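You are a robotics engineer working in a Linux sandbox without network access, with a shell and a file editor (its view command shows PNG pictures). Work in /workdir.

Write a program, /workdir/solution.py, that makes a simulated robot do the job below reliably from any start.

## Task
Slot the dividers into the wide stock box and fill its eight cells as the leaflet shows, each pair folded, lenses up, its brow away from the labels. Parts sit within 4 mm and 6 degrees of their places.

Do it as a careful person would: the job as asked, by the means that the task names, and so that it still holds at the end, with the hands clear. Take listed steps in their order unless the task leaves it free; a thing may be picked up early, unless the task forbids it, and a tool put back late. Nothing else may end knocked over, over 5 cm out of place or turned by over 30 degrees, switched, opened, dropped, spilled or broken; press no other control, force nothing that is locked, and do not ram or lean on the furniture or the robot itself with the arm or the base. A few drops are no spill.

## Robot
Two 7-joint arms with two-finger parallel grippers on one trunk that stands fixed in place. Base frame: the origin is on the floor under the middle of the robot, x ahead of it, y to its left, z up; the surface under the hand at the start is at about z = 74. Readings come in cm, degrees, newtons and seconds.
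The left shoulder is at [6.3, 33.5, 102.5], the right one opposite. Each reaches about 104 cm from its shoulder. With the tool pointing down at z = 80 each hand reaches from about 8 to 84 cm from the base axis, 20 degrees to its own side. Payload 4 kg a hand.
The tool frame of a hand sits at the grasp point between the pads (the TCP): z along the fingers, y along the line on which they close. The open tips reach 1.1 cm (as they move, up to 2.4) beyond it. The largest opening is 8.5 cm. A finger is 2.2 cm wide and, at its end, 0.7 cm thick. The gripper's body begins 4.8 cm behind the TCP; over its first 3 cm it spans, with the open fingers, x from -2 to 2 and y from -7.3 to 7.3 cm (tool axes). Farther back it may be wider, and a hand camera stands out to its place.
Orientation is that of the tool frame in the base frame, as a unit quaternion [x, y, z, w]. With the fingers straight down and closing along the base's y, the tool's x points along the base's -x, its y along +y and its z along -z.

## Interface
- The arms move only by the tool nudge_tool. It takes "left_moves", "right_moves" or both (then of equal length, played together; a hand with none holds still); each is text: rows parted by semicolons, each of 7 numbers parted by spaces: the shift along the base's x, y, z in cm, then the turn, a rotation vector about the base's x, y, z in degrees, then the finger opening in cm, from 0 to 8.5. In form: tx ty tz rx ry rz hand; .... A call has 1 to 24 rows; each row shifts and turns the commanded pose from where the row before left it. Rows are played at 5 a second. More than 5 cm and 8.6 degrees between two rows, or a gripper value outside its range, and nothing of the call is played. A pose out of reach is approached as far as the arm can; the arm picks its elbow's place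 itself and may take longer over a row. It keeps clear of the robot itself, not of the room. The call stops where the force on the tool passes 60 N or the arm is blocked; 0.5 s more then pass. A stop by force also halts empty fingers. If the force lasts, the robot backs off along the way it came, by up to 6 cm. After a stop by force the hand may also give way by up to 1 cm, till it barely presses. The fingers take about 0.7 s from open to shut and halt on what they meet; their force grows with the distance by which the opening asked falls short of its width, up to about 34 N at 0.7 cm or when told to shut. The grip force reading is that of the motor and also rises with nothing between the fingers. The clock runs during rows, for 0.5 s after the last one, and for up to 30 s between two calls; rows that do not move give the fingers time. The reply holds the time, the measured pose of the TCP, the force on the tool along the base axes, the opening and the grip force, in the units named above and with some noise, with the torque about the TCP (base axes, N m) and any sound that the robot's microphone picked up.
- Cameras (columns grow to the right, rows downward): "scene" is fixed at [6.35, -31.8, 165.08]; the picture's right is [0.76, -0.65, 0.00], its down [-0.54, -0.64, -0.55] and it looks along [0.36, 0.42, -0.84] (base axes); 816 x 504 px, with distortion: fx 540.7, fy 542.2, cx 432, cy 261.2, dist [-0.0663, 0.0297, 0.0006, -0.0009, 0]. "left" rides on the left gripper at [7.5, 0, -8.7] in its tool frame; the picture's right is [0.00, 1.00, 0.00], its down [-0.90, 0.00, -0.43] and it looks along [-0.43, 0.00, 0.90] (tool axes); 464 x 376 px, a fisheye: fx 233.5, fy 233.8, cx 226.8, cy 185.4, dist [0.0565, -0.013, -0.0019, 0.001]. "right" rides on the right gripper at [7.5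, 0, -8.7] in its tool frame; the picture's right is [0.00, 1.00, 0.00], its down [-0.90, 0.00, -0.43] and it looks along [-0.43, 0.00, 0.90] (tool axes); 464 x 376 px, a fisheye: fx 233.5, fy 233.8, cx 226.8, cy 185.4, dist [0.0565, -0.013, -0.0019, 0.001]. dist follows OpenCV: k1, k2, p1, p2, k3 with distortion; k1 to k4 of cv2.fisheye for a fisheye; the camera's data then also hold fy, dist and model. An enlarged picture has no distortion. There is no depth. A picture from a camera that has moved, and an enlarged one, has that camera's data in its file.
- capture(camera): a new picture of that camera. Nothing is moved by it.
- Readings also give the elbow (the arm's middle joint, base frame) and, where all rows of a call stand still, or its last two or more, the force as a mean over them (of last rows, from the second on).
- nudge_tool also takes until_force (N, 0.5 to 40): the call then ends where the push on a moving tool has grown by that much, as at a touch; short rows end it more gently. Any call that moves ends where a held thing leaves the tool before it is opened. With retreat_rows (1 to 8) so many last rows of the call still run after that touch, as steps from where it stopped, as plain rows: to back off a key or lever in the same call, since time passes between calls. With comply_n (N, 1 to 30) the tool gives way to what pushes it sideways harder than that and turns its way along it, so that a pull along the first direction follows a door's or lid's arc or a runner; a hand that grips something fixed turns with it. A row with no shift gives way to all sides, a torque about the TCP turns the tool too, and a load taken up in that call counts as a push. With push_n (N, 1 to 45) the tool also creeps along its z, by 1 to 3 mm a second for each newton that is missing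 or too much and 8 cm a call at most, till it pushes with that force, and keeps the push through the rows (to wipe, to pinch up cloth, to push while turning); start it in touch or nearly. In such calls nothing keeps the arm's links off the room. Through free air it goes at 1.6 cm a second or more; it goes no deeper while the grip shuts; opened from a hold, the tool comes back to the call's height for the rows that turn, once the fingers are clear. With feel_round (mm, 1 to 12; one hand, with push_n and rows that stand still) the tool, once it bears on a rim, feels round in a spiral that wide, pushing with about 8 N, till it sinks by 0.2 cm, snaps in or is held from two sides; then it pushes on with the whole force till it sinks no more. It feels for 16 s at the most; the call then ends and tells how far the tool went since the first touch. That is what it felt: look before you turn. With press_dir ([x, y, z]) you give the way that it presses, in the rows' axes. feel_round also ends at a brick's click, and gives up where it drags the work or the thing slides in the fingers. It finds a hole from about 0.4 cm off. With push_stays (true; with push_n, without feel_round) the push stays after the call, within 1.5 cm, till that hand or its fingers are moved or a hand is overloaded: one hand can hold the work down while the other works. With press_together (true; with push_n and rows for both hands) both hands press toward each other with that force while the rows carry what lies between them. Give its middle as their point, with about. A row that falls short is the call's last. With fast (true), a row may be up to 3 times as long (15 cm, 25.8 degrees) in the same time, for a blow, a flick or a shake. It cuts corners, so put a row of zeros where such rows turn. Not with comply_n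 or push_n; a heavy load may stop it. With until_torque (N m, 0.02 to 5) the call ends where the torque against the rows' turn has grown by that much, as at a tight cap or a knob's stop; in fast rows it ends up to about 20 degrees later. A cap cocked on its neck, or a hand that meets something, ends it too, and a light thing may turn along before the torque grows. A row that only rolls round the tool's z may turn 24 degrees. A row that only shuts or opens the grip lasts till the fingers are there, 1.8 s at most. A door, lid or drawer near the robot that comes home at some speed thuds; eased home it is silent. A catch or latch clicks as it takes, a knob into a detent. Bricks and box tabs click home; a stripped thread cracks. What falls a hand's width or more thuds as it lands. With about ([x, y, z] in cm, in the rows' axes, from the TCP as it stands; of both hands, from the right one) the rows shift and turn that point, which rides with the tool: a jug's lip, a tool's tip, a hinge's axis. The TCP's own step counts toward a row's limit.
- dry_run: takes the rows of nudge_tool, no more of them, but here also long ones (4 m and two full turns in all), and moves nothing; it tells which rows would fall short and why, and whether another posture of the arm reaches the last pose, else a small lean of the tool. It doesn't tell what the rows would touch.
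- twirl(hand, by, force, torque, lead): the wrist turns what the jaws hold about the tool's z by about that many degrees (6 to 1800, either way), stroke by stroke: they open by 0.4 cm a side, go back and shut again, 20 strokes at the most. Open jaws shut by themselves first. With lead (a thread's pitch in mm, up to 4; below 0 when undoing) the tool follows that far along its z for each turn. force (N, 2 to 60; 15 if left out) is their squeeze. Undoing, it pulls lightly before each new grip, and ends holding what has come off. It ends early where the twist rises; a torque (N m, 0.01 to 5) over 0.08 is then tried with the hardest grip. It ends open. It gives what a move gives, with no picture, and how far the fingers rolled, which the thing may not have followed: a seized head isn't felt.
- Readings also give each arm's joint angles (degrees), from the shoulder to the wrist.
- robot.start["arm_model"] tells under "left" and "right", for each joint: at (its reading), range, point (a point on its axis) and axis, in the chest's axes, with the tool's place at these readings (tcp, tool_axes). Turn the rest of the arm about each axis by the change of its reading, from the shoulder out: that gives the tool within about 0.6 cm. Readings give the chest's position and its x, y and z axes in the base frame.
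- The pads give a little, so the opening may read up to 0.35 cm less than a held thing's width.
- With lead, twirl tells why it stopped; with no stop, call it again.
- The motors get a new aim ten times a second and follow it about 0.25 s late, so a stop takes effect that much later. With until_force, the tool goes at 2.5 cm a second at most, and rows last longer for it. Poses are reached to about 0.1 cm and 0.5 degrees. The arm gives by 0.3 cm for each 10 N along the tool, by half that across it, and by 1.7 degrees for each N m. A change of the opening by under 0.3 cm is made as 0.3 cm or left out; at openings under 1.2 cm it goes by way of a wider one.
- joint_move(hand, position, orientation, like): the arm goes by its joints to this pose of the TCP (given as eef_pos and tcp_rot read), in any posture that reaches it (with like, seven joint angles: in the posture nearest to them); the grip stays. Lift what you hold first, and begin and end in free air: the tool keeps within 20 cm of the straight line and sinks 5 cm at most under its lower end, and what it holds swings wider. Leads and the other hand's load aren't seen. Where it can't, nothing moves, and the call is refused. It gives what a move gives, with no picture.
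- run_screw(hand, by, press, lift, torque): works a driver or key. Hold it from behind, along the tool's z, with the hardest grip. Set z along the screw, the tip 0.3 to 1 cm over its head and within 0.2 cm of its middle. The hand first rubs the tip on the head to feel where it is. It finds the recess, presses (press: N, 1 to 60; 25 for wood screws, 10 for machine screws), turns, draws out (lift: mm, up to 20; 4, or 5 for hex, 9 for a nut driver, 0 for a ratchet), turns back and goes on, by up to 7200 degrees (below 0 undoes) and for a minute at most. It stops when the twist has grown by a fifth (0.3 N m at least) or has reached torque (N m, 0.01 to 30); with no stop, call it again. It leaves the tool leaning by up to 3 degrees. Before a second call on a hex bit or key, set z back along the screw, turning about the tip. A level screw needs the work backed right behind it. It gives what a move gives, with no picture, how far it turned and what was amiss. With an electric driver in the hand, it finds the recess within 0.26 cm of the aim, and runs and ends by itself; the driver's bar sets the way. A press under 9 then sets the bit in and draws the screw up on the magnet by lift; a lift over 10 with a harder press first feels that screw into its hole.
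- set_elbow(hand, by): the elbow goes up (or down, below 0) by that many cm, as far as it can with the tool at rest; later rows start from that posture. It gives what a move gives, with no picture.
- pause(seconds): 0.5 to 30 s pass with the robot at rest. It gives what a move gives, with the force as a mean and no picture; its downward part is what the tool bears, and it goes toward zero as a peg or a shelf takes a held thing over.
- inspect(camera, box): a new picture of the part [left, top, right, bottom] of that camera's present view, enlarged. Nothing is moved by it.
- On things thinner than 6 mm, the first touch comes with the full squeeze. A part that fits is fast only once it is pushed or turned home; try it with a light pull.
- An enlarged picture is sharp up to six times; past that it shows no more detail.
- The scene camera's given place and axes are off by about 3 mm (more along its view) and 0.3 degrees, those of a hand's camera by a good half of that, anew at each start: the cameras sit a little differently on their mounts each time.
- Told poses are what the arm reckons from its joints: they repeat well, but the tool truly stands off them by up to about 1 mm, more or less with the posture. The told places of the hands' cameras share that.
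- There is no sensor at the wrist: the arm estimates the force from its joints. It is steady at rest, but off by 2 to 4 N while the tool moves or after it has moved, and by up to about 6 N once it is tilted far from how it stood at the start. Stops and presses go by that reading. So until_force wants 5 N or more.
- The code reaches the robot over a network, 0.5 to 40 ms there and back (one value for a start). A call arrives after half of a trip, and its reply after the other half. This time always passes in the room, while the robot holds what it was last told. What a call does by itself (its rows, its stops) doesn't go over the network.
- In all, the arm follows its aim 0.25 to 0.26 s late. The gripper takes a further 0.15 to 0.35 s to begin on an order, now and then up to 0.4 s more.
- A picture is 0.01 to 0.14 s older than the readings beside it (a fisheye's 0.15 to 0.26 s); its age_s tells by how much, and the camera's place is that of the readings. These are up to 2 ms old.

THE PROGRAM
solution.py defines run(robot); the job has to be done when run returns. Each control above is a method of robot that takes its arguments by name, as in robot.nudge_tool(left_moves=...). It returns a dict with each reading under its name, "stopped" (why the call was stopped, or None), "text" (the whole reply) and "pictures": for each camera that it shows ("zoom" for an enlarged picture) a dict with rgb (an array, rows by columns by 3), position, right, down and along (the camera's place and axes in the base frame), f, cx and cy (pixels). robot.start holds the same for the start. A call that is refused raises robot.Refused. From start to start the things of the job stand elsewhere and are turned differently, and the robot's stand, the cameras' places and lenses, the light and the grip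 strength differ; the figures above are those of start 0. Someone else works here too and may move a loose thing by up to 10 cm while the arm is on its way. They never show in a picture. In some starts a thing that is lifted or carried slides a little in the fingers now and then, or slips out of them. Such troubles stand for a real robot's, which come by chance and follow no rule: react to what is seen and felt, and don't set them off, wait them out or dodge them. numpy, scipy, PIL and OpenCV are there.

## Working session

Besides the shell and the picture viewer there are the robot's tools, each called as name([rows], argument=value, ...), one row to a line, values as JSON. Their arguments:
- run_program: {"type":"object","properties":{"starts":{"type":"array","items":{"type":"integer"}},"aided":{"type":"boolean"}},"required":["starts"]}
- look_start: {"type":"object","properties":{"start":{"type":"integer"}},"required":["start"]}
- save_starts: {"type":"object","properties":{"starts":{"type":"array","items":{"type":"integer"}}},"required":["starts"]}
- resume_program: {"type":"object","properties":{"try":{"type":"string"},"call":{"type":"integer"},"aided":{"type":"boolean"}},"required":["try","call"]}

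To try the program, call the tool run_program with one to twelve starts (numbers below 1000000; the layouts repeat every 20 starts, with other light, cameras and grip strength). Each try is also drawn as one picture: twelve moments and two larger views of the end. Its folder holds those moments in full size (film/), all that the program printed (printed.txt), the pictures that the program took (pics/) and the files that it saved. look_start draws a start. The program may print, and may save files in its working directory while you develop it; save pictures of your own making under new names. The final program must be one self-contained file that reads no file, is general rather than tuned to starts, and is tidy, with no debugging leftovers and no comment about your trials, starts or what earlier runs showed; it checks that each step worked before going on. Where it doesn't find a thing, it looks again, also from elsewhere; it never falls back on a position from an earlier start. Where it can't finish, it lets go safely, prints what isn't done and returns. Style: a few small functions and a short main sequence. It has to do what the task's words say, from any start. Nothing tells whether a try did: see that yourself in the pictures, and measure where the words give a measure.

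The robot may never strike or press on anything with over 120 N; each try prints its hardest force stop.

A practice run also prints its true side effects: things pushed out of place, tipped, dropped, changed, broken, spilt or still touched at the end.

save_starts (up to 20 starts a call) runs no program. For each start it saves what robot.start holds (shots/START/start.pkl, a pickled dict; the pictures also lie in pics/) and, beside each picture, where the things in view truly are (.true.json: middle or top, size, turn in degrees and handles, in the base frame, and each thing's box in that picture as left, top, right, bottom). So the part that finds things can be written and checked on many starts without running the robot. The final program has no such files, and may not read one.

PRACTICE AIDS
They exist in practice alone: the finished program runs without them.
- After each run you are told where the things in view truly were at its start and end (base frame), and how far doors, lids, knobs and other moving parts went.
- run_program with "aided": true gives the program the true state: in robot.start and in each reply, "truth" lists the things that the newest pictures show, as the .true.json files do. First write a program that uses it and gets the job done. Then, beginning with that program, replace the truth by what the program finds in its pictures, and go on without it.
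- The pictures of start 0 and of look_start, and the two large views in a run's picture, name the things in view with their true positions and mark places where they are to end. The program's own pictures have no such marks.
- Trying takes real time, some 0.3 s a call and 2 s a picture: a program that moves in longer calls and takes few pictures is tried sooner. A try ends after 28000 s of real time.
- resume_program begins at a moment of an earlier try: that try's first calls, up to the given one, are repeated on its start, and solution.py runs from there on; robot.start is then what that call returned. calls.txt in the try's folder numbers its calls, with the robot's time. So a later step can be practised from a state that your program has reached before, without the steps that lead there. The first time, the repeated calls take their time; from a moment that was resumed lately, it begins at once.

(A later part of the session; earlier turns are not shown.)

```bash
cd /workdir; cat src/b_vision.py
```

```text
# ---------------------------------------------------------------- pictures

# Half the outline of the shut and of the open gripper, where its camera sees it on the tool's yz plane.
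SHUT = np.array([(0, -4.2), (0, -4.2), (0, -2.2), (0, 1), (0, 4.1), (1.1, 4.1), (1.7, -.1), (3.4, -.7), (7.6, -5.7), (9, -11)])
OPEN = np.array([(0, -4.2), (2.8, -4.2), (3.8, -3.3), (3.9, 0), (4.9, 2.5), (5.8, 2.5), (6.8, -1.7), (8.9, -2.6), (9.1, -6.6),
                 (9, -11)])


class View:
    """A fisheye picture with the pose of its camera and a mask of what the gripper leaves clear."""

    def __init__(self, picture, tool, mount, opening):
        self.camera, self.eye = tool @ mount, (tool @ mount)[:3, 3]
        self.focus = np.array([picture['f'], picture['fy']])
        self.centre = np.array([picture['cx'], picture['cy']]) - 0.5
        self.bend = [*picture['dist'][::-1], 1]
        self.log = np.log(cv2.GaussianBlur(np.asarray(picture['rgb'], np.float32), (0, 0), 0.6) + 8)
        half = SHUT + (OPEN - SHUT) * (max(opening, 0) / 8.5) ** np.array([1, 2.5])
        gripper = self.project(apply(tool, np.insert(np.r_[half, half[::-1] * [-1, 1]], 0, 0, axis=1)))
        clear = np.zeros(self.log.shape[:2], np.float32)
        cv2.circle(clear, self.centre.astype(int).tolist(), int(1.1 * self.focus[0]), 1, -1)
        self.clear = cv2.erode(cv2.fillPoly(clear, [gripper.round().astype(np.int32)], 0), np.ones((5, 5)))

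    def project(self, points):
        p = apply(inv(self.camera), points)
        r = norm(p[..., :2], axis=-1, keepdims=True) + 1e-9
        angle = np.arctan2(r, p[..., 2:])
        return p[..., :2] / r * angle * np.polyval(self.bend, angle ** 2) * self.focus + self.centre

    def rays(self, pixels):
        p = (pixels - self.centre) / self.focus
        table = np.linspace(0, 1.5, 300)
        angle = np.interp(norm(p, axis=1, keepdims=True), table * np.polyval(self.bend, table ** 2), table)
        return np.c_[unit(p) * np.sin(angle), np.cos(angle)] @ self.camera[:3, :3].T

    def ground(self, rays, z):
        return self.eye + rays[:, :3] * (z - self.eye[2]) / np.minimum(rays[:, 2:3], -0.05)

    def sample(self, image, points):
        pixels = self.project(points).astype(np.float32).reshape(len(points), -1, 2)
        return cv2.remap(image, pixels, None, cv2.INTER_LINEAR).reshape(points.shape[:-1] + image.shape[2:])

    def shows(self, points):
        return self.sample(self.clear, points) > 0.9

    @lru_cache(16)
    def tint(self, colour, least=0.25):
        """Mask of the pixels that have this frame colour, without its blur into the dark."""
        u, v = self.log[..., 0] - self.log[..., 1], self.log[..., 1] - self.log[..., 2]
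        light, clipped, cool = self.log.max(2), self.log[..., 0] > 5.45, 0.4 * cv2.blur(v, (41, 41)).clip(0) - v
        tests = {'red': (u, u - 0.8 * v), 'yellow': (v - 1.3 * u, 4 * u + clipped), 'blue': (cool, cool - 0.3 * u),
                 'green': (0.7 * v - 0.85 * u, 4 * v, 0.25 - 2.5 * u - clipped)}[colour]
        light = light * (np.min(tests, axis=0) > least)
        return (light > np.maximum(cv2.dilate(light, np.ones((3, 3))) - 0.5 / (4 * least), 3.7)).astype(np.float32)


# ---------------------------------------------------------------- seeing the box and the dividers

STEP = 0.025


def cross_sections(view, T, model, shifts):
    """The colours across each piece of a model, and whether the picture shows them."""
    points = apply(T, model[:, None, None, :3] + model[:, None, None, 6:9] * shifts[:, None, None] +
                   model[:, None, None, 3:6] * np.linspace(-1, 1, 5)[:, None])
    return view.sample(view.log, points).mean(2), view.shows(points).all(2)


def stripe_response(view, T, model, reach):
    """How much each piece looks like the middle of a lit top face, for sideways shifts up to reach."""
    n, pad = int(reach / STEP), 24
    shifts = np.arange(-n - pad, n + pad + 1) * STEP
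    colour, shown = cross_sections(view, T, model, shifts)
    edge = norm(np.roll(colour, -2, 1) - np.roll(colour, 2, 1), axis=2) * shown
    light, half = colour.mean(2), np.round(model[:, 9:] / 2 / STEP).astype(int)

    def at(image, shift):
        return np.take_along_axis(image, np.arange(pad, pad + 2 * n + 1) + shift, 1)
    lit = at(light, 0 * half) > np.minimum(at(light, -half - 5), at(light, half + 5))
    return np.sqrt(at(edge, -half) * at(edge, half)) * lit, shifts[pad:-pad]


def brink_response(view, T, model, reach, side):
    """The same for a view from one side: the top is lighter than the face and differs from what lies behind."""
    shifts = np.arange(-int(reach / STEP), int(reach / STEP) + 1) * STEP
    (behind, _), (rear, _), (top, shown), (face, _), (lower, _) = (
        cross_sections(view, T, model, shifts + side * y) for y in (-0.23, -0.07, 0.09, 0.21, 0.5))
    steps = np.minimum((top - face).mean(2), (top - lower).mean(2)), abs(rear - behind).mean(2) - 0.01
    return 0.8 * np.clip(steps, 0, 0.15).sum(0) * shown, shifts


def match_stripes(view, T, model, reach):
    """Model points, the pixels at which they show, and weighted picture directions across their stripes."""
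    response, shifts = stripe_response(view, T, model, reach)
    best, peak = response.argmax(1), response.max(1)
    good = (peak > 0.04) & (best > 0) & (best < len(shifts) - 1)
    if not good.any():
        return np.zeros((1, 3)), np.zeros((1, 2)), np.zeros((1, 2))
    near = (np.maximum(response - 0.7 * peak[:, None], 0) * (abs(shifts - shifts[best, None]) < 0.13))[good]
    model = model[good]
    seen = model[:, :3] + model[:, 6:9] * (near @ shifts / near.sum(1))[:, None]
    pixels, along, across = (view.project(apply(T, seen + 0.1 * d)) for d in (0, model[:, 3:6], model[:, 6:9]))
    normal = unit(along - pixels)[:, ::-1] * [1, -1]
    per_cm = 10 * abs(((across - pixels) * normal).sum(1))
    return model[:, :3], pixels, normal * (np.minimum(peak[good] / 0.12, 1) / np.maximum(per_cm, 10))[:, None]


def fit_stripes(view, T, model, spread, reaches):
    """The pose near T at which a model of thin faces best explains the picture."""
    v, spread = np.zeros(6), np.array(spread)
    for reach in reaches:
        points, pixels, normal = match_stripes(view, T @ offset(v * spread), model, reach)

        def misfit(v):
            r = ((view.project(apply(T @ offset(v * spread), points)) - pixels) * normal).sum(1) / (0.13 * reach)
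            return np.r_[np.sign(r) * np.sqrt(2 * np.log1p(r * r / 2)), v]
        v = least_squares(misfit, np.zeros(6), max_nfev=30, xtol=1e-4, ftol=1e-4).x
    return T @ offset(v * spread)


def camera_from_pads(view, tool):
    """The camera's true pose, from where it sees the wide-open finger pads against a light ground."""
    ground = np.median(view.sample(view.log, apply(tool, [[0, y, 1.1] for y in range(-3, 4)]))[:, 0])
    view.log, view.clear[:] = np.maximum(view.log[..., [0, 0, 0]], ground - 0.4), 1
    seen = fit_stripes(view, tool, PADS, [0.22] * 3 + [0.1] * 3, (0.8, 0.3, 0.15))
    return tool @ inv(seen) @ view.camera


def fit_box(view, T, tops, reaches=(0.6, 0.3, 0.2), rise=0.01):
    """The share of the visible rim that is confirmed, and the pose of the box with these tops of walls and dividers."""
    T = fit_stripes(view, T, tops, [1, 1, rise, 0.01, 0.01, 3], reaches)
    confirmed = stripe_response(view, T, RIM, 0.12)[0].max(1) > 0.05
    return confirmed.sum() / max(view.shows(apply(T, RIM[:, :3])).sum(), 0.4 * len(RIM)), T


def plan_view(view, T, half, step):
    """The picture laid flat on the xy plane of T, rows along x; the last channel tells where it shows that plane."""
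    x, y = np.meshgrid(*[np.arange(-half, half + step / 2, step)] * 2, indexing='ij')
    return view.sample(np.dstack([view.log, view.clear]), apply(T, np.stack([x, y, 0 * x], -1)))


def turned(plan, angle):
    """A plan view in axes that are turned by this angle about its middle."""
    middle = (len(plan) - 1) / 2
    return cv2.warpAffine(plan, cv2.getRotationMatrix2D((middle, middle), -angle, 1), plan.shape[:2])


def ridges(plan, gap, slack):
    """From 0 to 1: how much a plan view is lighter than on both sides, this many pixels away along y."""
    light, shown = plan[..., 0] + plan[..., 1] + plan[..., 2], plan[..., 3] > 0.9
    sides = np.maximum(np.roll(light, gap, 1), np.roll(light, -gap, 1))
    shown = shown & np.roll(shown, gap, 1) & np.roll(shown, -gap, 1)
    return cv2.dilate(np.clip((light - sides) / 0.36, 0, 1) * shown, np.ones((1, slack)))


def search_box(view, around, tops):
    """Like fit_box, from afar: looks for four light wall tops round a warm-coloured floor."""
    half, step = 45, 0.2
    whole, found = plan_view(view, around, half, step), []
    for yaw in np.arange(-39, 40, 1.5):
        plan = turned(whole, yaw)
        sides = cv2.blur(ridges(plan, 3, 5), (1, 110))
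        ends = cv2.blur(ridges(plan.transpose(1, 0, 2), 4, 5).T, (160, 1))
        warm = np.clip(plan[..., 0] - plan[..., 2], 0, 0.5) * plan[..., 3]
        beside = cv2.blur(warm, (40, 110))
        score = (np.roll(sides, 84, 1) + np.roll(sides, -84, 1) + np.roll(ends, 60, 0) + np.roll(ends, -60, 0) +
                 6 * (cv2.blur(warm, (160, 110)) - np.maximum(np.roll(beside, 120, 1), np.roll(beside, -120, 1))))
        x, y = np.array(np.unravel_index(score.argmax(), score.shape)) * step - half
        found.append((score.max(), around @ frame(yaw=yaw) @ frame(x, y)))
    T = best_of(found)[1]
    return best_of(fit_box(view, T @ frame(y=y), tops, (0.9, 0.5, 0.25), 0.3) for y in (0, -1.4, 1.4))


def search_dividers(views, box, kind):
    """Rough poses of dividers that stand beside the box, the clearest first: light lines on which two views agree."""
    half, step, length = 60, 0.1, DIVIDER_LENGTH[kind]
    around = box @ frame(z=DIVIDER_HEIGHT - RIM_OVER_BOARD, yaw=yaw_of(SEATS[kind, 'middle']))
    plans, found, n = [plan_view(view, around, half, step) for view in views], [], round(length / step)
    for yaw in np.arange(-6, 7, 1.5):
        once = twice = np.float32(0)
        for lines in (ridges(turned(plan, yaw), 4, 3) for plan in plans):
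            once, twice = np.maximum(once, lines), np.maximum(twice, np.minimum(once, lines))
        beyond = cv2.blur(twice, (1, 30))
        score = cv2.blur(twice, (1, n)) - 0.25 * (np.roll(beyond, n // 2 + 18, 0) + np.roll(beyond, -n // 2 - 18, 0))
        for peak in np.argwhere((score > 0.53) & (score == cv2.dilate(score, np.ones((n, 15))))):
            found.append((score[tuple(peak)], around @ frame(yaw=yaw) @ frame(*peak * step - half)))
    kept = []
    for _, T in sorted(found, key=lambda f: -f[0]):
        if not in_box(box, T) and all(norm(difference(K, T)[:2] / [length, 2]) > 1 for K in kept):
            kept.append(T)
    return kept


def sight_plane(view, T, length, low, high):
    """The plane through the camera and a divider's top, sought from y = low to high, by preference at T."""
    model = stripe([length / 2, 0, 0], [-length / 2, 0, 0], 0.3)
    aside, reach = apply(inv(T), view.eye)[1], max(-low, high)
    response, shifts = (stripe_response(view, T, model, reach) if abs(aside) < 4 else
                        brink_response(view, T, model, reach, np.sign(aside)))
    a, b = (ends.ravel() for ends in np.meshgrid(*[np.flatnonzero((shifts >= low) & (shifts <= high))] * 2))
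    columns = np.round(a[:, None] + (b - a)[:, None] * (model[:, 0] / length + 0.5)).astype(int)
    lines = np.tanh(response / 0.2)[np.arange(len(model)), columns]
    best = (lines.sum(1) * np.exp(-np.maximum(abs(shifts[a]), abs(shifts[b])).clip(0.3) / 2)).argmax()
    if np.sum(lines[best] > 0.2) < 0.65 * max(view.shows(apply(T, model[:, :3])).sum(), 0.5 * length):
        raise Failed('no divider to be seen there')
    ends = apply(T, [[-length / 2, shifts[a[best]], 0], [length / 2, shifts[b[best]], 0]])
    normal = unit(np.cross(*(ends - view.eye)))
    return np.r_[normal, -normal @ view.eye]


def divider_in_planes(T, length, planes):
    """The pose of a divider near T whose top lies in both planes."""
    local = np.array(planes) @ T
    ends = apply(T, [[x, *np.linalg.solve(local[:, 1:3], -local[:, 3] - local[:, 0] * x)]
                     for x in (-length / 2, length / 2)])
    x, y, z = unit(ends[1] - ends[0])
    return frame(*ends.mean(0), np.degrees(np.arctan2(y, x)), -np.degrees(np.arcsin(z)))


def divider_shift(view, T, length):
    """How far a divider lies along the x of T, from the upright edge at which its top and its face end."""
    x, face = np.arange(-4, 4, STEP), 0.15 * np.sign(apply(inv(T), view.eye)[1])
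    points = apply(T, [[(length / 2 + shift, face * (depth > 0), -depth) for depth in (0, 0.45, 1, 1.6)] for shift in x])
    slope = ndimage.gaussian_filter1d(view.sample(view.log, points), 3, axis=0, order=1) / STEP
    edge = norm(slope, axis=2) * view.shows(points)
    clarity = np.tanh(edge / 0.5).mean(1) * np.exp(-(x / 3) ** 2)
    if clarity.max() < 0.22:
        raise Failed('its end does not show')
    edge = edge.mean(1) * (abs(x - x[clarity.argmax()]) < 0.5)
    return np.average(x, weights=np.maximum(edge - 0.6 * edge.max(), 0))


# ---------------------------------------------------------------- seeing the glasses

def best_of(scored):
    return max(scored, key=lambda item: item[0], default=(0, None))


@lru_cache(16)
def outline(view, colour):
    """The border of all that has this colour: rows of a ray and the outward direction across it."""
    mask = view.tint(colour)
    border = np.r_[np.argwhere(np.diff(mask, axis=0)) + [0.5, 0], np.argwhere(np.diff(mask, axis=1)) + [0, 0.5]]
    slopes = [ndimage.map_coordinates(s, border.T, order=1) for s in np.gradient(cv2.GaussianBlur(mask, (0, 0), 1))]
    rays = view.rays(border[:, ::-1])
    return np.c_[rays, unit(view.rays((border - unit(np.transpose(slopes)))[:, ::-1]) - rays)]


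def wire_gaps(view, border, T, balls):
    """For each border ray: the ball that would make it, the outward direction, the gap that way and the distance."""
    eye, rays, out = apply(inv(T), view.eye), border[:, :3] @ T[:3, :3], border[:, 3:] @ T[:3, :3]
    near = cKDTree(unit(balls[:, :3] - eye)).query(rays - out * 0.22 / norm(eye), 6)[1]
    aside = balls[near, :3] + balls[near, 3:4] * out[:, None] - eye
    aside -= (aside * rays[:, None]).sum(2, keepdims=True) * rays[:, None]
    best = np.arange(len(rays)), norm(aside, axis=2).argmin(1)
    return balls[near[best], :3], out, (aside[best] * out).sum(1), norm(aside[best], axis=1)


def unhidden(balls, eye):
    """The balls of a pair without those of the temples that lie behind its lenses."""
    if eye[2] < 3:
        return balls
    x, y, _ = (eye + (balls[:, :3] - eye) * (eye[2] - 0.4) / (eye[2] - balls[:, 2:3])).T
    return balls[(balls[:, 4] > 0) | (abs(x) > balls[:, 0].max()) | (abs(y) > 6) | (abs(y) < 0.9)]


def fit_pair(views, name, T, spread, reach):
    """A score from 0 to 1 and the pose near T at which the pair follows the border of its colour in these views."""
    sights, balls = [], WIRES[name[1]]
    for view in views:
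        border = outline(view, name[0])
        border = border[wire_gaps(view, border, T, balls)[3] < 1.5 * reach]
        if len(border) < 60:
            return 0, T
        sights.append((view, border[::len(border) // 500 + 1], unhidden(balls, apply(inv(T), view.eye))))
    v, prior = np.zeros(6), np.diag(np.array(spread, float) ** -2)
    for near in np.maximum(reach * 0.8 ** np.arange(14), 0.2):
        found = [wire_gaps(view, border, T @ offset(v), shown) for view, border, shown in sights]
        points, out, gap, distance = map(np.concatenate, zip(*found))
        slope = np.c_[out, np.radians(np.cross(points, out))]
        weight = 200 / len(gap) / near ** 2 / (1 + (distance / near) ** 4)
        v -= 1.3 * np.linalg.solve(prior + slope.T @ (slope * weight[:, None]), prior @ v + slope.T @ (gap * weight))
    T = T @ offset(v)
    return min(pair_score(view, border, name, T) for view, border, _ in sights), T


def pair_score(view, border, name, T):
    """How well a pair of this colour and kind at T explains the picture; lenses down needs clear evidence."""
    (colour, kind), balls = name, WIRES[name[1]]
    explained = np.mean(np.exp(-(wire_gaps(view, border, T, balls)[3] / 0.25) ** 2))
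    front = apply(T, balls[balls[:, 4] > 0, :3])
    covered = view.sample(view.tint(colour, 0.1), front)
    covered = covered.sum() / max(np.maximum(view.shows(front), covered).sum(), 0.6 * len(front))
    dark = np.mean(view.sample(view.log, apply(T, LENSES)).max(1) < 3.9)
    doubt = 0.4 if abs(unit(view.eye - T[:3, 3]) @ T[:3, 2]) > 0.5 else 0.8
    lenses = (1 if (dark > 0.3) == (kind == 'sunglasses') else doubt) * (1 if T[2, 2] > -0.5 else 0.85)
    return explained * covered * lenses


def pair_guesses(view, border, z):
    """Poses to start from, for each patch of the border that is about as long as a pair."""
    points = view.ground(border, z)[:, :2]
    points = points[norm(points - view.eye[:2], axis=1) < 32]
    cells = tuple(np.round((points - view.eye[:2]) / 0.4).astype(int).T + 82)
    grid = np.zeros((165, 165), bool)
    grid[cells] = True
    labels = ndimage.label(ndimage.binary_dilation(grid))[0][cells]
    for patch in (points[labels == label] for label in np.flatnonzero(np.bincount(labels) > 60)):
        axes = np.linalg.eigh(np.cov(patch.T))[1]
        low, high = np.percentile(patch @ axes, [1, 99], axis=0)
        if 8 < high[1] - low[1] < 18:
            yaw = np.degrees(np.arctan2(axes[1, 0], axes[0, 0]))
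            for flip, pitch in product((0, 180), (0, 66, 180, -70)):
                yield frame(*axes @ (low + high) / 2, z, yaw + flip, pitch) @ RESTING


def search_pair(view, name, z, *starts):
    """Like fit_pair, for the best of all that the view shows at about this height."""
    score, T = best_of(fit_pair([view], name, T, [1.5, 1.5, 1, 5, 20, 10], 1.5)
                       for T in (*starts, *pair_guesses(view, outline(view, name[0]), z)))
    if not score:
        return 0, None
    level = abs(pitch_of(T)) < 17
    T = T @ frame(pitch=-pitch_of(T) * level)
    return fit_pair([view], name, T, [0.5, 0.5, 0.5, 3, 0.5 if level else 10, 5], 0.5)
```

```bash
cd /workdir; cat src/c_robot.py
```

```text
# ---------------------------------------------------------------- moving

WIDE, PAIR_OPENING, DIVIDER_OPENING, LIFT = 8.5, 5.7, 1.4, 7.8
CAMERA, LINKS, WRIST = frame(7.5, 0, -8.7), (42.1, 31.4), 31
# The wrist's distance and bearing from the shoulder, the upper arm's lean, the wrist's bend and the tool's twist.
Posture = namedtuple('Posture', 'stretch bearing lean bend twist')


def cheapest(options, complaint):
    """The rest of the option that begins with the lowest cost."""
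    cost, *rest = min(options, key=lambda option: option[0], default=[np.inf])
    if cost == np.inf:
        raise Failed(complaint)
    return rest


class Hand:
    """An arm with its gripper and its camera."""

    def __init__(self, robot, name):
        self.robot, self.name, self.side = robot, name, 1 if name == 'left' else -1
        self.shoulder, self.opening, self.source = np.array([6.3, 33.5 * self.side, 102.5]), WIDE, None
        self.read(robot.start)
        camera = np.eye(4)
        camera[:3] = np.transpose([robot.start['pictures'][name][k] for k in ('right', 'down', 'along', 'position')])
        self.mount = inv(self.pose) @ camera

    def read(self, reply):
        self.pose = frame(*reply[self.name + '_eef_pos'])
        self.pose[:3, :3] = Rotation.from_quat(reply[self.name + '_tcp_rot']).as_matrix()
        self.width, self.joints, self.elbow = (reply[f'{self.name}_{k}'] for k in ('gripper_width', 'joint angles', 'elbow'))

    def view(self):
        return View(self.robot.capture(camera=self.name)['pictures'][self.name], self.pose, self.mount, self.width)

    def posture(self, T):
        """How the arm stands with its tool at T and its elbow up."""
        x, y, z = apply(T, [0, 0, -WRIST]) - self.shoulder
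        stretch, bearing = norm([x, y, z]), np.degrees(np.arctan2(y, x))
        slope = np.degrees(np.arcsin(z / stretch))
        upper, fore = (np.degrees(np.arccos(np.clip((stretch ** 2 + a * a - b * b) / (2 * stretch * a), -1, 1)))
                       for a, b in (LINKS, LINKS[::-1]))
        ahead, aside, above = T[:3, 2] @ frame(yaw=bearing, pitch=fore - slope)[:3, :3]
        bend = np.degrees(np.arccos(ahead)) * (1 if -above > 0.5 * abs(aside) else -1)
        return Posture(stretch, bearing, 90 - slope - upper, bend, (yaw_of(T @ DOWN) - bearing + 180) % 360 - 180)

    def strain(self, T):
        """0 for an easy pose, and 1 at the end of the reach or short of where the shoulder or the wrist flips."""
        stretch, _, lean, bend, twist = self.posture(T)
        return max(0, (stretch - 70.8) / 2, (28.5 - stretch) / 2, (13 - lean) / 4, (18 - bend) / 9, (bend - 106) / 6,
                   (abs(twist) - 140) / 22)

    def swing(self, T):
        """Goes to T by the joints, into the posture with the elbow up and the wrist unwound."""
        arm = self.posture(T)
        like = np.array([-arm.bearing * self.side, arm.lean, 0, 90, 0, arm.bend, -arm.twist * self.side])
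        self.read(self.robot.joint_move(hand=self.name, position=T[:3, 3].tolist(), like=like.tolist(),
                                        orientation=Rotation.from_matrix(T[:3, :3]).as_quat().tolist()))

    def straighten(self):
        """Brings the arm back to that posture where it has drifted."""
        if min(self.joints[1], self.joints[5]) < 0:
            high = frame(*self.pose[:2, 3], TABLE + 26, yaw_of(self.pose @ DOWN), -10) @ DOWN
            high[0, 3] = max(high[0, 3], 48)
            self.go(up(self.pose, high[2, 3] - self.pose[2, 3]))
            self.swing(high)
        elif abs((self.elbow - self.shoulder) @ frame(yaw=self.posture(self.pose).bearing)[:3, 1]) > 10:
            self.read(self.robot.set_elbow(hand=self.name, by=20))

    def rows(self, A, B, step):
        """Rows from A to B that go round the shoulder and turn the tool the way that the wrist allows."""
        start, end = self.posture(A), self.posture(B)
        spin = np.radians([0, 0, end.bearing + end.twist - start.bearing - start.twist])
        rest = (Rotation.from_matrix(B[:3, :3] @ A[:3, :3].T) * Rotation.from_rotvec(-spin)).as_rotvec()
        for n in count(int(np.degrees(norm(spin) + norm(rest)) / 8) + 2):
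            places = np.linspace(A[:3, 3], B[:3, 3], n) - self.shoulder
            radius = norm(places[:, :2], axis=1, keepdims=True)
            places[:, :2] *= np.maximum(min(radius[0, 0], radius[-1, 0], 42) / radius, 1)
            shifts = np.diff(places, axis=0)
            if norm(shifts, axis=1).max() < step:
                break
        turns = [Rotation.from_rotvec(rest * t) * Rotation.from_rotvec(spin * t) for t in np.linspace(0, 1, n)]
        return [[*shift, *(b * a.inv()).as_rotvec(degrees=True)] for shift, a, b in zip(shifts, turns, turns[1:])]

    def play(self, rows, **limits):
        for i in range(0, len(rows), 24):
            text = '; '.join(' '.join(f'{v:.4f}' for v in (*row, self.opening)) for row in rows[i:i + 24])
            reply = self.robot.nudge_tool(**{self.name + '_moves': text}, **limits)
            self.read(reply)
            if reply['stopped']:
                return False
        return True

    def go(self, *poses, step=4.0, **limits):
        """Moves through these poses and tells whether it came to the last one without a stop."""
        rows = [row for A, B in zip((self.pose, *poses), poses) for row in self.rows(A, B, step)]
        return self.play(rows, **limits) and norm(self.pose[:3, 3] - poses[-1][:3, 3]) < 0.5

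    def move(self, *poses, step=4.0):
        """Moves through free air and comes to rest."""
        if not self.go(*poses, poses[-1], step=step):
            raise Failed(f'the {self.name} hand was stopped on its way')

    def feel(self, *poses):
        """Goes down through these poses till it bears on something; returns the height that is left."""
        for _ in range(3):
            before = self.pose[2, 3]
            if self.go(*poses, step=0.8, until_force=7) or before - self.pose[2, 3] < 0.15:
                break
            poses = [T for T in poses if T[2, 3] < self.pose[2, 3] + 0.05] or poses[-1:]
            if self.pose[2, 3] - poses[-1][2, 3] < 0.5:
                break
        return self.pose[2, 3] - poses[-1][2, 3]

    def grip(self, opening):
        self.opening = opening
        self.play([[0] * 6] * 3)

    def take(self, narrowest, widest):
        opening = self.opening
        self.grip(0)
        if not narrowest < self.width < widest:
            self.grip(opening)
            raise Failed('the fingers did not close on it')
        self.source = self.pose

    def let_go(self):
        """Opens just enough and backs out along the fingers."""
        self.source = None
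        if not self.opening:
            self.grip(max(self.width + 0.55, DIVIDER_OPENING))
        if self.pose[2, 3] < TABLE + LIFT + 2:
            back = self.pose @ frame(z=-4)
            self.go(back, up(back, 4), step=2)

    def put_back(self):
        """Returns what the fingers still hold to where it was taken, or else sets it down where it is, and lets go."""
        if self.source is not None:
            self.grip(0)
            if self.width > 0.1:
                over = up(self.source, LIFT)
                back = self.go(up(self.pose, max(0, over[2, 3] - self.pose[2, 3])), over)
                self.feel(self.source if back else up(self.pose, self.source[2, 3] - self.pose[2, 3]))
        self.let_go()


class Bench:
    """The two hands, of which one works at a time, and what they have seen."""

    def __init__(self, robot):
        self.hands = [Hand(robot, 'right'), Hand(robot, 'left')]
        self.hand, self.box, self.seated, self.views = self.hands[0], None, [], []
        self.seen, self.spares, self.spots = {}, {}, {}

    def strain(self, hand, *poses):
        """A hand's highest strain at these poses; infinite out of reach, off the table or where the other one waits."""
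        worst = 0
        for T in poses:
            tip, arm = hand.side * apply(inv(self.box) @ T, [[0, 0, 0], [0, 0, -45]])[:, 1]
            worst = max(worst, hand.strain(T), tip < -22.5, (arm - 46) / 5)
        return worst if worst < 1 else np.inf

    def rise(self, hand, height):
        if hand.pose[2, 3] < height - 2:
            hand.move(up(hand.pose, height - hand.pose[2, 3]), step=2)

    def park(self, hand):
        self.rise(hand, self.box[2, 3] + 8)
        y, z = apply(self.box, [40 - self.box[0, 3], 42 * hand.side, 14])[1:]
        hand.move(up(hand.pose, max(0, z - hand.pose[2, 3])), frame(40, y, z + 2) @ DOWN)

    def travel(self, hand, opening, *poses, height=8.0):
        """Goes up to this height over the rim, across to the first pose and on through the others."""
        if hand is not self.hand:
            self.park(self.hand)
            self.hand = hand
        height += self.box[2, 3]
        self.rise(hand, height)
        hand.straighten()
        hand.opening = opening
        hand.move(*(up(T, height - T[2, 3]) for T in (hand.pose, poses[0]) if T[2, 3] < height - 0.5), *poses)

    def look(self, T, aside=0.0, height=21.0, hands=None):
        """A view from above T, heading along its x; the camera leans where the arm would not reach otherwise."""
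        options = []
        for hand, lean, roll in product(hands or self.hands, (0, 15, -15, 30, -30, 45), (0, 15, -15)):
            eye = frame(*T[:3, 3], yaw_of(T)) @ frame(-height * np.tan(np.radians(lean)), aside, height)
            tool = eye @ frame(roll=roll - np.degrees(aside / height)) @ frame(pitch=-14 - lean) @ DOWN @ inv(CAMERA)
            cost = abs(lean) + 0.8 * abs(roll) + 10 * (hand is not self.hand) + 14 * self.strain(hand, tool)
            options.append((cost, hand, tool))
        hand, tool = cheapest(options, 'no hand can look there')
        self.travel(hand, WIDE, tool)
        return self.glance()

    def glance(self):
        """A view from where the working hand is; over the box it also updates the box's pose."""
        view = self.hand.view()
        x, y, z = apply(inv(self.box), view.eye)
        if abs(x) < 16 and abs(y) < 15.7 and z > 13:
            tops = np.vstack([RIM, *(TOPS[seat] for seat in self.seated)])
            support, T = fit_box(view, self.box, tops)
            if support < 0.9 and abs(x) < 10 and abs(y) < 9 and z > 18:
                support, T = best_of([(support + 0.05, T), search_box(view, self.box, tops)])
            if support > 0.8:
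                self.box = T
        return view

    def recover(self):
        """Frees the hand after a step that failed, and sees whether the box was pushed."""
        self.hand.put_back()
        with suppress(Failed):
            self.look(self.box, height=24)

    def find_box(self):
        for x, y, z in ((43, 17, 104), (50, 17, 110), (43, 32, 110)):
            for hand in self.hands:
                hand.swing(frame(x, y * hand.side, z, pitch=-12) @ DOWN)
                hand.grip(WIDE)
            around = frame(x, 0, TABLE + RIM_OVER_TABLE)
            support, T = best_of(search_box(hand.view(), around, RIM) for hand in self.hands)
            if support > 0.8:
                self.box = T
                return self.park(self.hands[1])
        raise Failed('the box is not to be seen')

    def calibrate(self, hand):
        """Finds how a camera sits on its hand, with the box's floor as the ground for the finger pads."""
        for x in (9, 7, 11):
            view = self.look(self.box @ frame(x, 4 * hand.side), height=20, hands=[hand])
            hand.mount = inv(hand.pose) @ camera_from_pads(view, hand.pose)
            support, T = search_box(self.look(self.box @ frame(x - 7), height=22, hands=[hand]), self.box, RIM)
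            if support > 0.75:
                self.box = T
                return
        raise Failed(f'the {hand.name} camera does not confirm the box')

    def survey(self):
        """Looks over the whole table, each time from other places."""
        shift = np.random.default_rng().uniform(-4, 4, 2) if self.views else (0, 0)
        self.views = []
        for y, x in ((28, 2), (42, 2), (42, 16), (28, 16), (0, 16), (0, 2), (-28, 2), (-28, 16), (-42, 16), (-42, 2)):
            with suppress(Failed):
                self.views.append(self.look(self.box @ frame(x + shift[0], y + shift[1] * (abs(y) < 40)), height=24))
```

```bash
cd /workdir; cat src/d_steps.py
```

```text
# ---------------------------------------------------------------- the dividers

ATTEMPTS = 7
FINGERTIP = frame(z=-2.4)


def next_spare(bench, kind):
    """The rough pose of the divider of this kind that stands nearest to the box."""
    if not bench.spares.get(kind):
        if kind in bench.spares:
            bench.survey()
        missing = sum(seat[0] == kind and seat not in bench.seated for seat in SEATS)
        found = search_dividers(bench.views, bench.box, kind)[:missing]
        bench.spares[kind] = sorted(found, key=lambda T: norm(difference(bench.box, T)[:2]))
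    if not bench.spares[kind]:
        raise Failed('none is to be seen')
    return bench.spares[kind].pop(0)


def plan_divider(bench, kind, T, seat):
    """A hand, which way round it faces along the divider, and its grasp, clear of the crossing dividers."""
    options = []
    shifts = (0, -3, 3, -6, -8) if kind == 'brown' else (-2.2, 2.7, -6, 6, -9)
    for hand, yaw, shift, pitch in product(bench.hands, (0, 180), shifts, (15, 5, 25, 35)):
        facing, grasp = frame(yaw=yaw), frame(shift, 0, -2, pitch=-pitch) @ DOWN @ FINGERTIP
        poses = [up(place @ facing @ grasp, height) for place in (T, seat) for height in (0, LIFT)]
        cost = abs(shift) + abs(pitch - 15) / 8 + max(abs(hand.posture(P).twist) for P in poses) / 40
        options.append((cost + (hand is not bench.hand) + 4 * bench.strain(hand, *poses), hand, facing, grasp))
    return cheapest(options, 'no hand reaches both it and its place')


def stands_at(T, place, length, rise=0.65):
    """Whether both ends of a divider are where they would be in this place."""
    _, y, z = apply(inv(place) @ T, [[-length / 2, 0, 0], [length / 2, 0, 0]]).T
    return abs(y).max() < 0.45 and -1.2 < z.min() and z.max() < rise


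def locate_divider(bench, kind, T, hand):
    """The pose of the divider near T, from one view beside it and one straight over it."""
    length, inside, y = DIVIDER_LENGTH[kind], in_box(bench.box, T), (inv(bench.box) @ T)[1, 3]
    open_side = -bench.box[:3, 0] if kind == 'white' else bench.box[:3, 1] * (-1 if inside and y < -5 else 1)
    side, hands, slack = np.sign(T[:3, 1] @ open_side), None if inside else [hand], 0.6 if inside else 1.1
    for aside, height in ((10, 20), (8, 19), (12, 23)):
        with suppress(Failed):
            beside = bench.look(T @ frame(0 if inside else length / 2), side * aside, height, hands)
            over = sight_plane(bench.look(T, 0, height, hands), T, length, -slack, slack)
            top = bench.box[2, 3] + DIVIDER_HEIGHT - (BOX_DEPTH if inside else RIM_OVER_BOARD)
            level = divider_in_planes(T, length, [over, (0, 0, 1, -top)])
            found = divider_in_planes(T, length, [over, sight_plane(beside, level, length, *sorted([0.6 * side, -2 * side]))])
            if inside:
                return found
            if -1.5 < found[2, 3] - top < 2.5:
                return (level if stands_at(found, level, length, 0.95) else found) @ frame(divider_shift(beside, found, length))
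    raise Failed('it does not stand where it was')


def take_divider(bench, hand, T, grasp):
    """Lifts the divider and returns the grasp as it came about."""
    tool = T @ grasp
    bench.travel(hand, DIVIDER_OPENING, up(tool, 7), up(tool, 3))
    if hand.feel(up(tool, 2.8), tool) > 1.25:
        raise Failed('the fingers did not come down beside it')
    hand.take(0.1, 0.6)
    hand.move(up(hand.source, LIFT), step=2)
    return inv(T) @ hand.source


def insert_divider(bench, kind, place, facing, grasp):
    """Lets the end that hangs lower in first, leans it on its wall, and levels the other end in."""
    hand, tilt, shift = bench.hand, np.degrees(1.7 / DIVIDER_LENGTH[kind]), (grasp @ inv(FINGERTIP))[0, 3]
    low = -np.sign(shift if abs(shift) > 1 else facing[0, 0])
    short = 0.4 if place in ('left', 'right') else -0.2  # next to a wall the fingers need the room over the rim
    hand.move(up(bench.box @ SEATS[kind, place] @ facing @ grasp, LIFT - 0.4))
    bench.glance()
    foot = bench.box @ SEATS[kind, place] @ facing @ frame(z=-DIVIDER_HEIGHT)
    way = [foot @ frame(low * x, 0, z, pitch=low * pitch) @ frame(z=DIVIDER_HEIGHT) @ grasp for x, z, pitch in (
        (-0.2, 6.5, tilt), (-0.2, 3.25, tilt), (0.2, 3.25, tilt), (0.2, 2.3, 0), (0.1, 2, 0), (0.1, short, 0))]
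    hand.move(way[0])
    if hand.feel(*way) + short > 0.9 or hand.width < 0.1:
        raise Failed('it did not go down')
    hand.let_go()


def slot_divider(bench, kind, place):
    """Brings a divider to its seat and measures that it stands there."""
    T = rack = None
    for _ in range(ATTEMPTS):
        try:
            rough, T = next_spare(bench, kind) if T is None else T, None
            hand, facing, grasp = plan_divider(bench, kind, rough, bench.box @ SEATS[kind, place])
            T = locate_divider(bench, kind, rough @ facing, hand) @ facing
            if stands_at(T, bench.box @ SEATS[kind, place], DIVIDER_LENGTH[kind]):
                return bench.seated.append((kind, place))
            rack = rack if in_box(bench.box, T) else T
            grasp = take_divider(bench, hand, T @ facing, grasp)
            T, hand.source = rack, rack @ facing @ grasp
            insert_divider(bench, kind, place, facing, grasp)
            T = bench.box @ SEATS[kind, place]
        except Failed as failure:
            print(f'{place} {kind} divider: {failure}')
            bench.recover()
    raise Failed(f'the {place} {kind} divider is not in its place')


# ---------------------------------------------------------------- the glasses

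TIP, DEPTH, JAW, CARRY = 2.05, 1.0, PAIR_OPENING / 2, 4.8
# Pad, rib, links and body with camera, in the tool's axes: x from, x to, |y| from, |y| to, and z of the front face.
GRIPPER = np.array([(-1.1, 1.1, JAW, JAW + 0.75, TIP), (-0.75, 0.75, JAW, JAW + 1, TIP - 0.6),
                    (-2, 2, JAW, JAW + 3, TIP - 4.9), (-4.5, 10, -4.5, 4.5, -6.8)])
CORNERS = np.array([(x, y * side, part[4]) for part in GRIPPER[2:] for x in part[:2] for y in part[2:4] for side in (1, -1)] +
                   [(x, y, -31) for x in (-5, 5) for y in (-5, 5)])


def distances(tool, points):
    """How far each point stays from the gripper as it comes in along its fingers to this pose."""
    x, y, z = apply(inv(tool), points).T[:, :, None]
    sides = GRIPPER[:, 0] - x, x - GRIPPER[:, 1], GRIPPER[:, 2] - abs(y), abs(y) - GRIPPER[:, 3], z - GRIPPER[:, 4]
    return np.max(sides, axis=0).min(1)


def crowding(bench, tool):
    """A cost for tilting the tool and for coming near the table, the cells' walls or the leaflet behind the racks."""
    tool = inv(bench.box) @ tool
    x, y, z = apply(tool, CORNERS).T
    walls = WALLS[norm(WALLS - tool[:3, 3], axis=1) < 13]
    room = min(distances(tool, walls).min(initial=1) - 0.15, z.min() + RIM_OVER_BOARD - 0.5)
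    leaflet = np.minimum(x - 26 - z / 2, (30 - abs(y)) / 2).max().clip(0, 5)
    return np.degrees(np.arccos(min(1, -tool[2, 2]))) / 20 + shortage(room) + leaflet / 2


def shortage(room):
    return 8 * max(0.15 - room, 0) + 60 * max(-0.15 - room, 0)


def effort(bench, hand, tool):
    """A cost for the arm's posture at this pose of the tool, on its way there, and lifted."""
    strain = bench.strain(hand, tool, tool @ frame(z=-7), up(tool, LIFT))
    return 1.5 * strain + abs(hand.posture(tool).twist) / 150 + 0.15 * (hand is not bench.hand)


def pair_grasps(T, kind):
    """Costs and ways to take one lens between the nose gap and the outer rim, leaning away from the end of the cell."""
    lying = 15 * round(pitch_of(T) / 15)
    for side, x, lean, pitch, flip in product((1, -1), (0, 0.5, -0.4), (7.5, 3, -12), range(-60, 61, 15), (0, 180)):
        depth = 0.55 + abs(lean + 3) / 23 - 0.9 * abs(np.sin(np.radians(pitch)) * np.cos(np.radians(lying)))
        lens = frame(x - 1.3 + 0.6 * np.sin(np.radians(lying)), 3.4 * side, 0.45, roll=lean * side)
        grasp = lens @ frame(pitch=pitch - lying) @ frame(yaw=flip) @ DOWN @ frame(z=depth - TIP)
        room = (distances(grasp, WIRES[kind][:, :3]) - WIRES[kind][:, 3]).min()
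        yield shortage(room + 0.15) + 0.6 * (x != 0) + (lean != 7.5) + 0.7 * (side < 0), grasp


def resting_places(bench, name, T):
    """Costs and places for a pair that cannot go to its cell in one grasp: on a freed spot, or righted in place."""
    balls, spine = WIRES[name[1]], np.outer(np.linspace(-5, 5, 5), [0, 1, 0])
    others = [bench.seen[other] if other in bench.seen else next(sightings(bench, other), bench.box)
              for other in CELLS if other != name]
    taken = cKDTree(np.vstack([apply(S, spine) for S in others]))
    spots = [(frame(*S[:3, 3], yaw_of(bench.box) + yaw), abs(yaw) / 180)
             for S in bench.spots.values() if abs(pitch_of(S)) < 10 for yaw in range(-135, 181, 45)]
    if abs(pitch_of(T)) > 35 and not in_box(bench.box, T):
        ground = (apply(T, balls[:, :3])[:, 2] - balls[:, 3]).min()
        spots += [(frame(*T[:2, 3], ground + PAIR_HEIGHT, yaw_of(T) + yaw), 1) for yaw in (0, 180)]
    pitches = (0, 25 * np.sign(pitch_of(T))) if abs(pitch_of(T)) < 135 else (90, -90, 105)
    for (spot, cost), pitch in product(spots, pitches):
        lying = frame(pitch=pitch) @ RESTING
        place = up(spot @ lying, (balls[:, 3] - apply(lying, balls[:, :3])[:, 2]).max() - PAIR_HEIGHT)
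        if taken.query(apply(place, spine))[0].min() > 6.5:
            yield cost + 0.5 * (pitch != 0) + norm(difference(T, place)[:3]) / 50, place


def plan_pair(bench, name, T, view, tried):
    """A hand, a grasp and a resting place for a pair; the place is None where it can go straight to its cell."""
    border = np.vstack([outline(view, colour) for colour in ROWS])
    others = view.ground(border[wire_gaps(view, border, T, WIRES[name[1]])[3] > 0.6], T[2, 3] + 0.4)
    others = others[norm(others - T[:3, 3], axis=1) < 12]
    picks = []
    for cost, grasp in pair_grasps(T, name[1]):
        cost += crowding(bench, T @ grasp) + min(np.sum(distances(T @ grasp, others) < 0.2) / 5, 4)
        cost += sum(norm(difference(grasp, old) / [1, 1, 1, 20, 20, 500]) < 0.3 for old in tried)
        picks += [(cost + effort(bench, hand, T @ grasp), hand, grasp) for hand in bench.hands if cost < 12]
    picks = sorted((pick for pick in picks if pick[0] < np.inf), key=lambda pick: pick[0])

    def options(picks, places):
        for (cost, hand, grasp), (extra, place) in product(picks, places):
            tool = (bench.box @ CELLS[name] if place is None else place) @ grasp
            if (cost := cost + effort(bench, hand, tool)) < np.inf and (crowded := crowding(bench, tool)) < 4:
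                yield cost + extra + crowded, hand, grasp, place
    return cheapest(list(options(picks, [(0, None)])) or options(picks[:40], resting_places(bench, name, T)),
                    'no hand can take it where it lies')


def sightings(bench, name):
    """Where the survey shows a pair like this one, the clearest first."""
    found = [search_pair(view, name, bench.box[2, 3] - RIM_OVER_BOARD + PAIR_HEIGHT) for view in bench.views]
    while (best := best_of(found))[0] > 0.3:
        yield best[1]
        found = [(score, T) for score, T in found if score and norm(difference(T, best[1])[:3]) > 4]


def places_to_look(bench, name):
    if name in bench.seen:
        yield bench.seen.pop(name)
    yield from sightings(bench, name)
    bench.survey()
    yield from sightings(bench, name)


def locate_pair(bench, name):
    """The pose of a pair, measured from straight above it, and that view."""
    for T in places_to_look(bench, name):
        for height in (21, 20, 19):
            with suppress(Failed):
                view = bench.look(frame(*T[:3, 3], yaw_of(bench.box)), height=height)
                score, found = search_pair(view, name, T[2, 3], T)
                if score < 0.4:
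                    break
                moved, T = norm(found[:3, 3] - T[:3, 3]), found
                if moved < 1.5 and score > 0.65:
                    bench.seen[name] = T
                    return T, view
    raise Failed('it is not to be seen')


def range_pair(bench, name, T, view):
    """The pose of a pair with a second view from aside, since one view tells its height poorly."""
    second = bench.look(frame(*T[:3, 3], yaw_of(bench.box)), -10 * np.sign((inv(bench.box) @ T)[1, 3]), 19)
    score, found = fit_pair([view, second], name, T, [1.5, 1.5, 1.5, 5, 4, 5], 1.2)
    if score < 0.35:
        raise Failed('it has moved')
    return found


def confirm_pair(hand, name, T):
    """The pose of a pair from close by; it has to be where it was seen from above."""
    score, found = fit_pair([hand.view()], name, T, [0.3, 0.3, 0.25, 2, 4, 3], 0.6)
    if score < 0.28 or norm(difference(T, found)[:3]) > 0.8:
        raise Failed('it has moved')
    return found


def take_pair(bench, hand, name, T, grasp):
    bench.travel(hand, PAIR_OPENING, T @ grasp @ frame(z=-7), T @ grasp @ frame(z=-2.8))
    T = confirm_pair(hand, name, T)
    if hand.feel(T @ grasp @ frame(z=-2.6), T @ grasp) > 0.4:
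        raise Failed('the fingers did not come down beside its lens')
    confirm_pair(hand, name, T)
    hand.take(4.3, 5.5)
    hand.move(up(hand.pose, bench.box[2, 3] + CARRY - T[2, 3]), step=2)


def held_grasps(view, hand, name, grasp):
    """The grasp as the camera shows it, and the same with the pair's sag between the pads partly left uncorrected."""
    pads = frame(z=TIP - DEPTH)
    starts = [hand.pose @ pads @ frame(pitch=sag) @ inv(grasp @ pads) for sag in (0, 20, -20, 45, -45)]
    score, T = best_of(fit_pair([view], name, T, [0.5, 0.3, 0.5, 5, 15, 5], 0.7) for T in starts)
    actual = inv(T) @ hand.pose if score > 0.4 else grasp
    sag = difference(grasp, actual)[4]
    return [actual @ pads @ frame(pitch=-sag * share) @ inv(pads) for share in (0, 0.5, 1)]


def set_pair_down(bench, name, grasp, place):
    """Lowers the held pair by touch into its cell, or onto a resting place."""
    hand = bench.hand
    for _ in range(3):
        target = bench.box @ CELLS[name] if place is None else place
        over = up(target @ grasp, bench.box[2, 3] + CARRY - target[2, 3])
        hand.move(up(hand.pose, max(0, over[2, 3] - hand.pose[2, 3])), over)
        grasps = held_grasps(bench.glance(), hand, name, grasp)
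        target = bench.box @ CELLS[name] if place is None else place
        tool = min((target @ actual for actual in grasps), key=lambda T: crowding(bench, T))
        hand.move(up(tool, 5.5))
        if hand.feel(up(tool, 5.3), up(tool, -0.1)) < (0.8 if place is None else 1.5):
            bench.seen[name] = target
            return hand.let_go()
    raise Failed('it did not go down')


def is_home(T, cell, slack):
    x, y, z, roll, pitch, yaw = difference(cell, T)
    return norm([x, y]) < slack and abs(yaw) < 13 * slack and abs(z) < 0.9 and norm([roll, pitch]) < 7


def fill_cell(bench, name):
    """Brings a pair to its cell until it is measured to lie there; tells whether it does."""
    tried = []
    for attempt in range(ATTEMPTS):
        try:
            T, view = locate_pair(bench, name)
            if is_home(T, bench.box @ CELLS[name], 0.31 if attempt == 1 else 0.37):
                return True
            T = range_pair(bench, name, T, view)
            hand, grasp, place = plan_pair(bench, name, T, view, tried)
            tried.append(grasp)
            if not in_box(bench.box, T):
                bench.spots.setdefault(name, T)
            take_pair(bench, hand, name, T, grasp)
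            set_pair_down(bench, name, grasp, place)
        except Failed as failure:
            print(f'{" ".join(name)}: {failure}')
            bench.recover()
    return False


# ---------------------------------------------------------------- the job

def do_job(bench):
    bench.find_box()
    for hand in bench.hands:
        bench.calibrate(hand)
    bench.survey()
    for kind, place in SEATS:
        slot_divider(bench, kind, place)
    for kind in COLUMNS:
        for name in [(colour, kind) for colour in ROWS if not fill_cell(bench, (colour, kind))]:
            fill_cell(bench, name)
    missing = [' '.join(name) for name in CELLS if not fill_cell(bench, name)]
    if missing:
        raise Failed('not in their cells: ' + ', '.join(missing))


def run(robot):
    bench = Bench(robot)
    try:
        do_job(bench)
        print('Done: all dividers and all pairs are in their places.')
    except (Failed, robot.Refused) as failure:
        print(f'The box is not finished: {failure}.')
    with suppress(Failed, robot.Refused):
        bench.hand.put_back()
        if bench.box is not None:
            bench.park(bench.hand)
```

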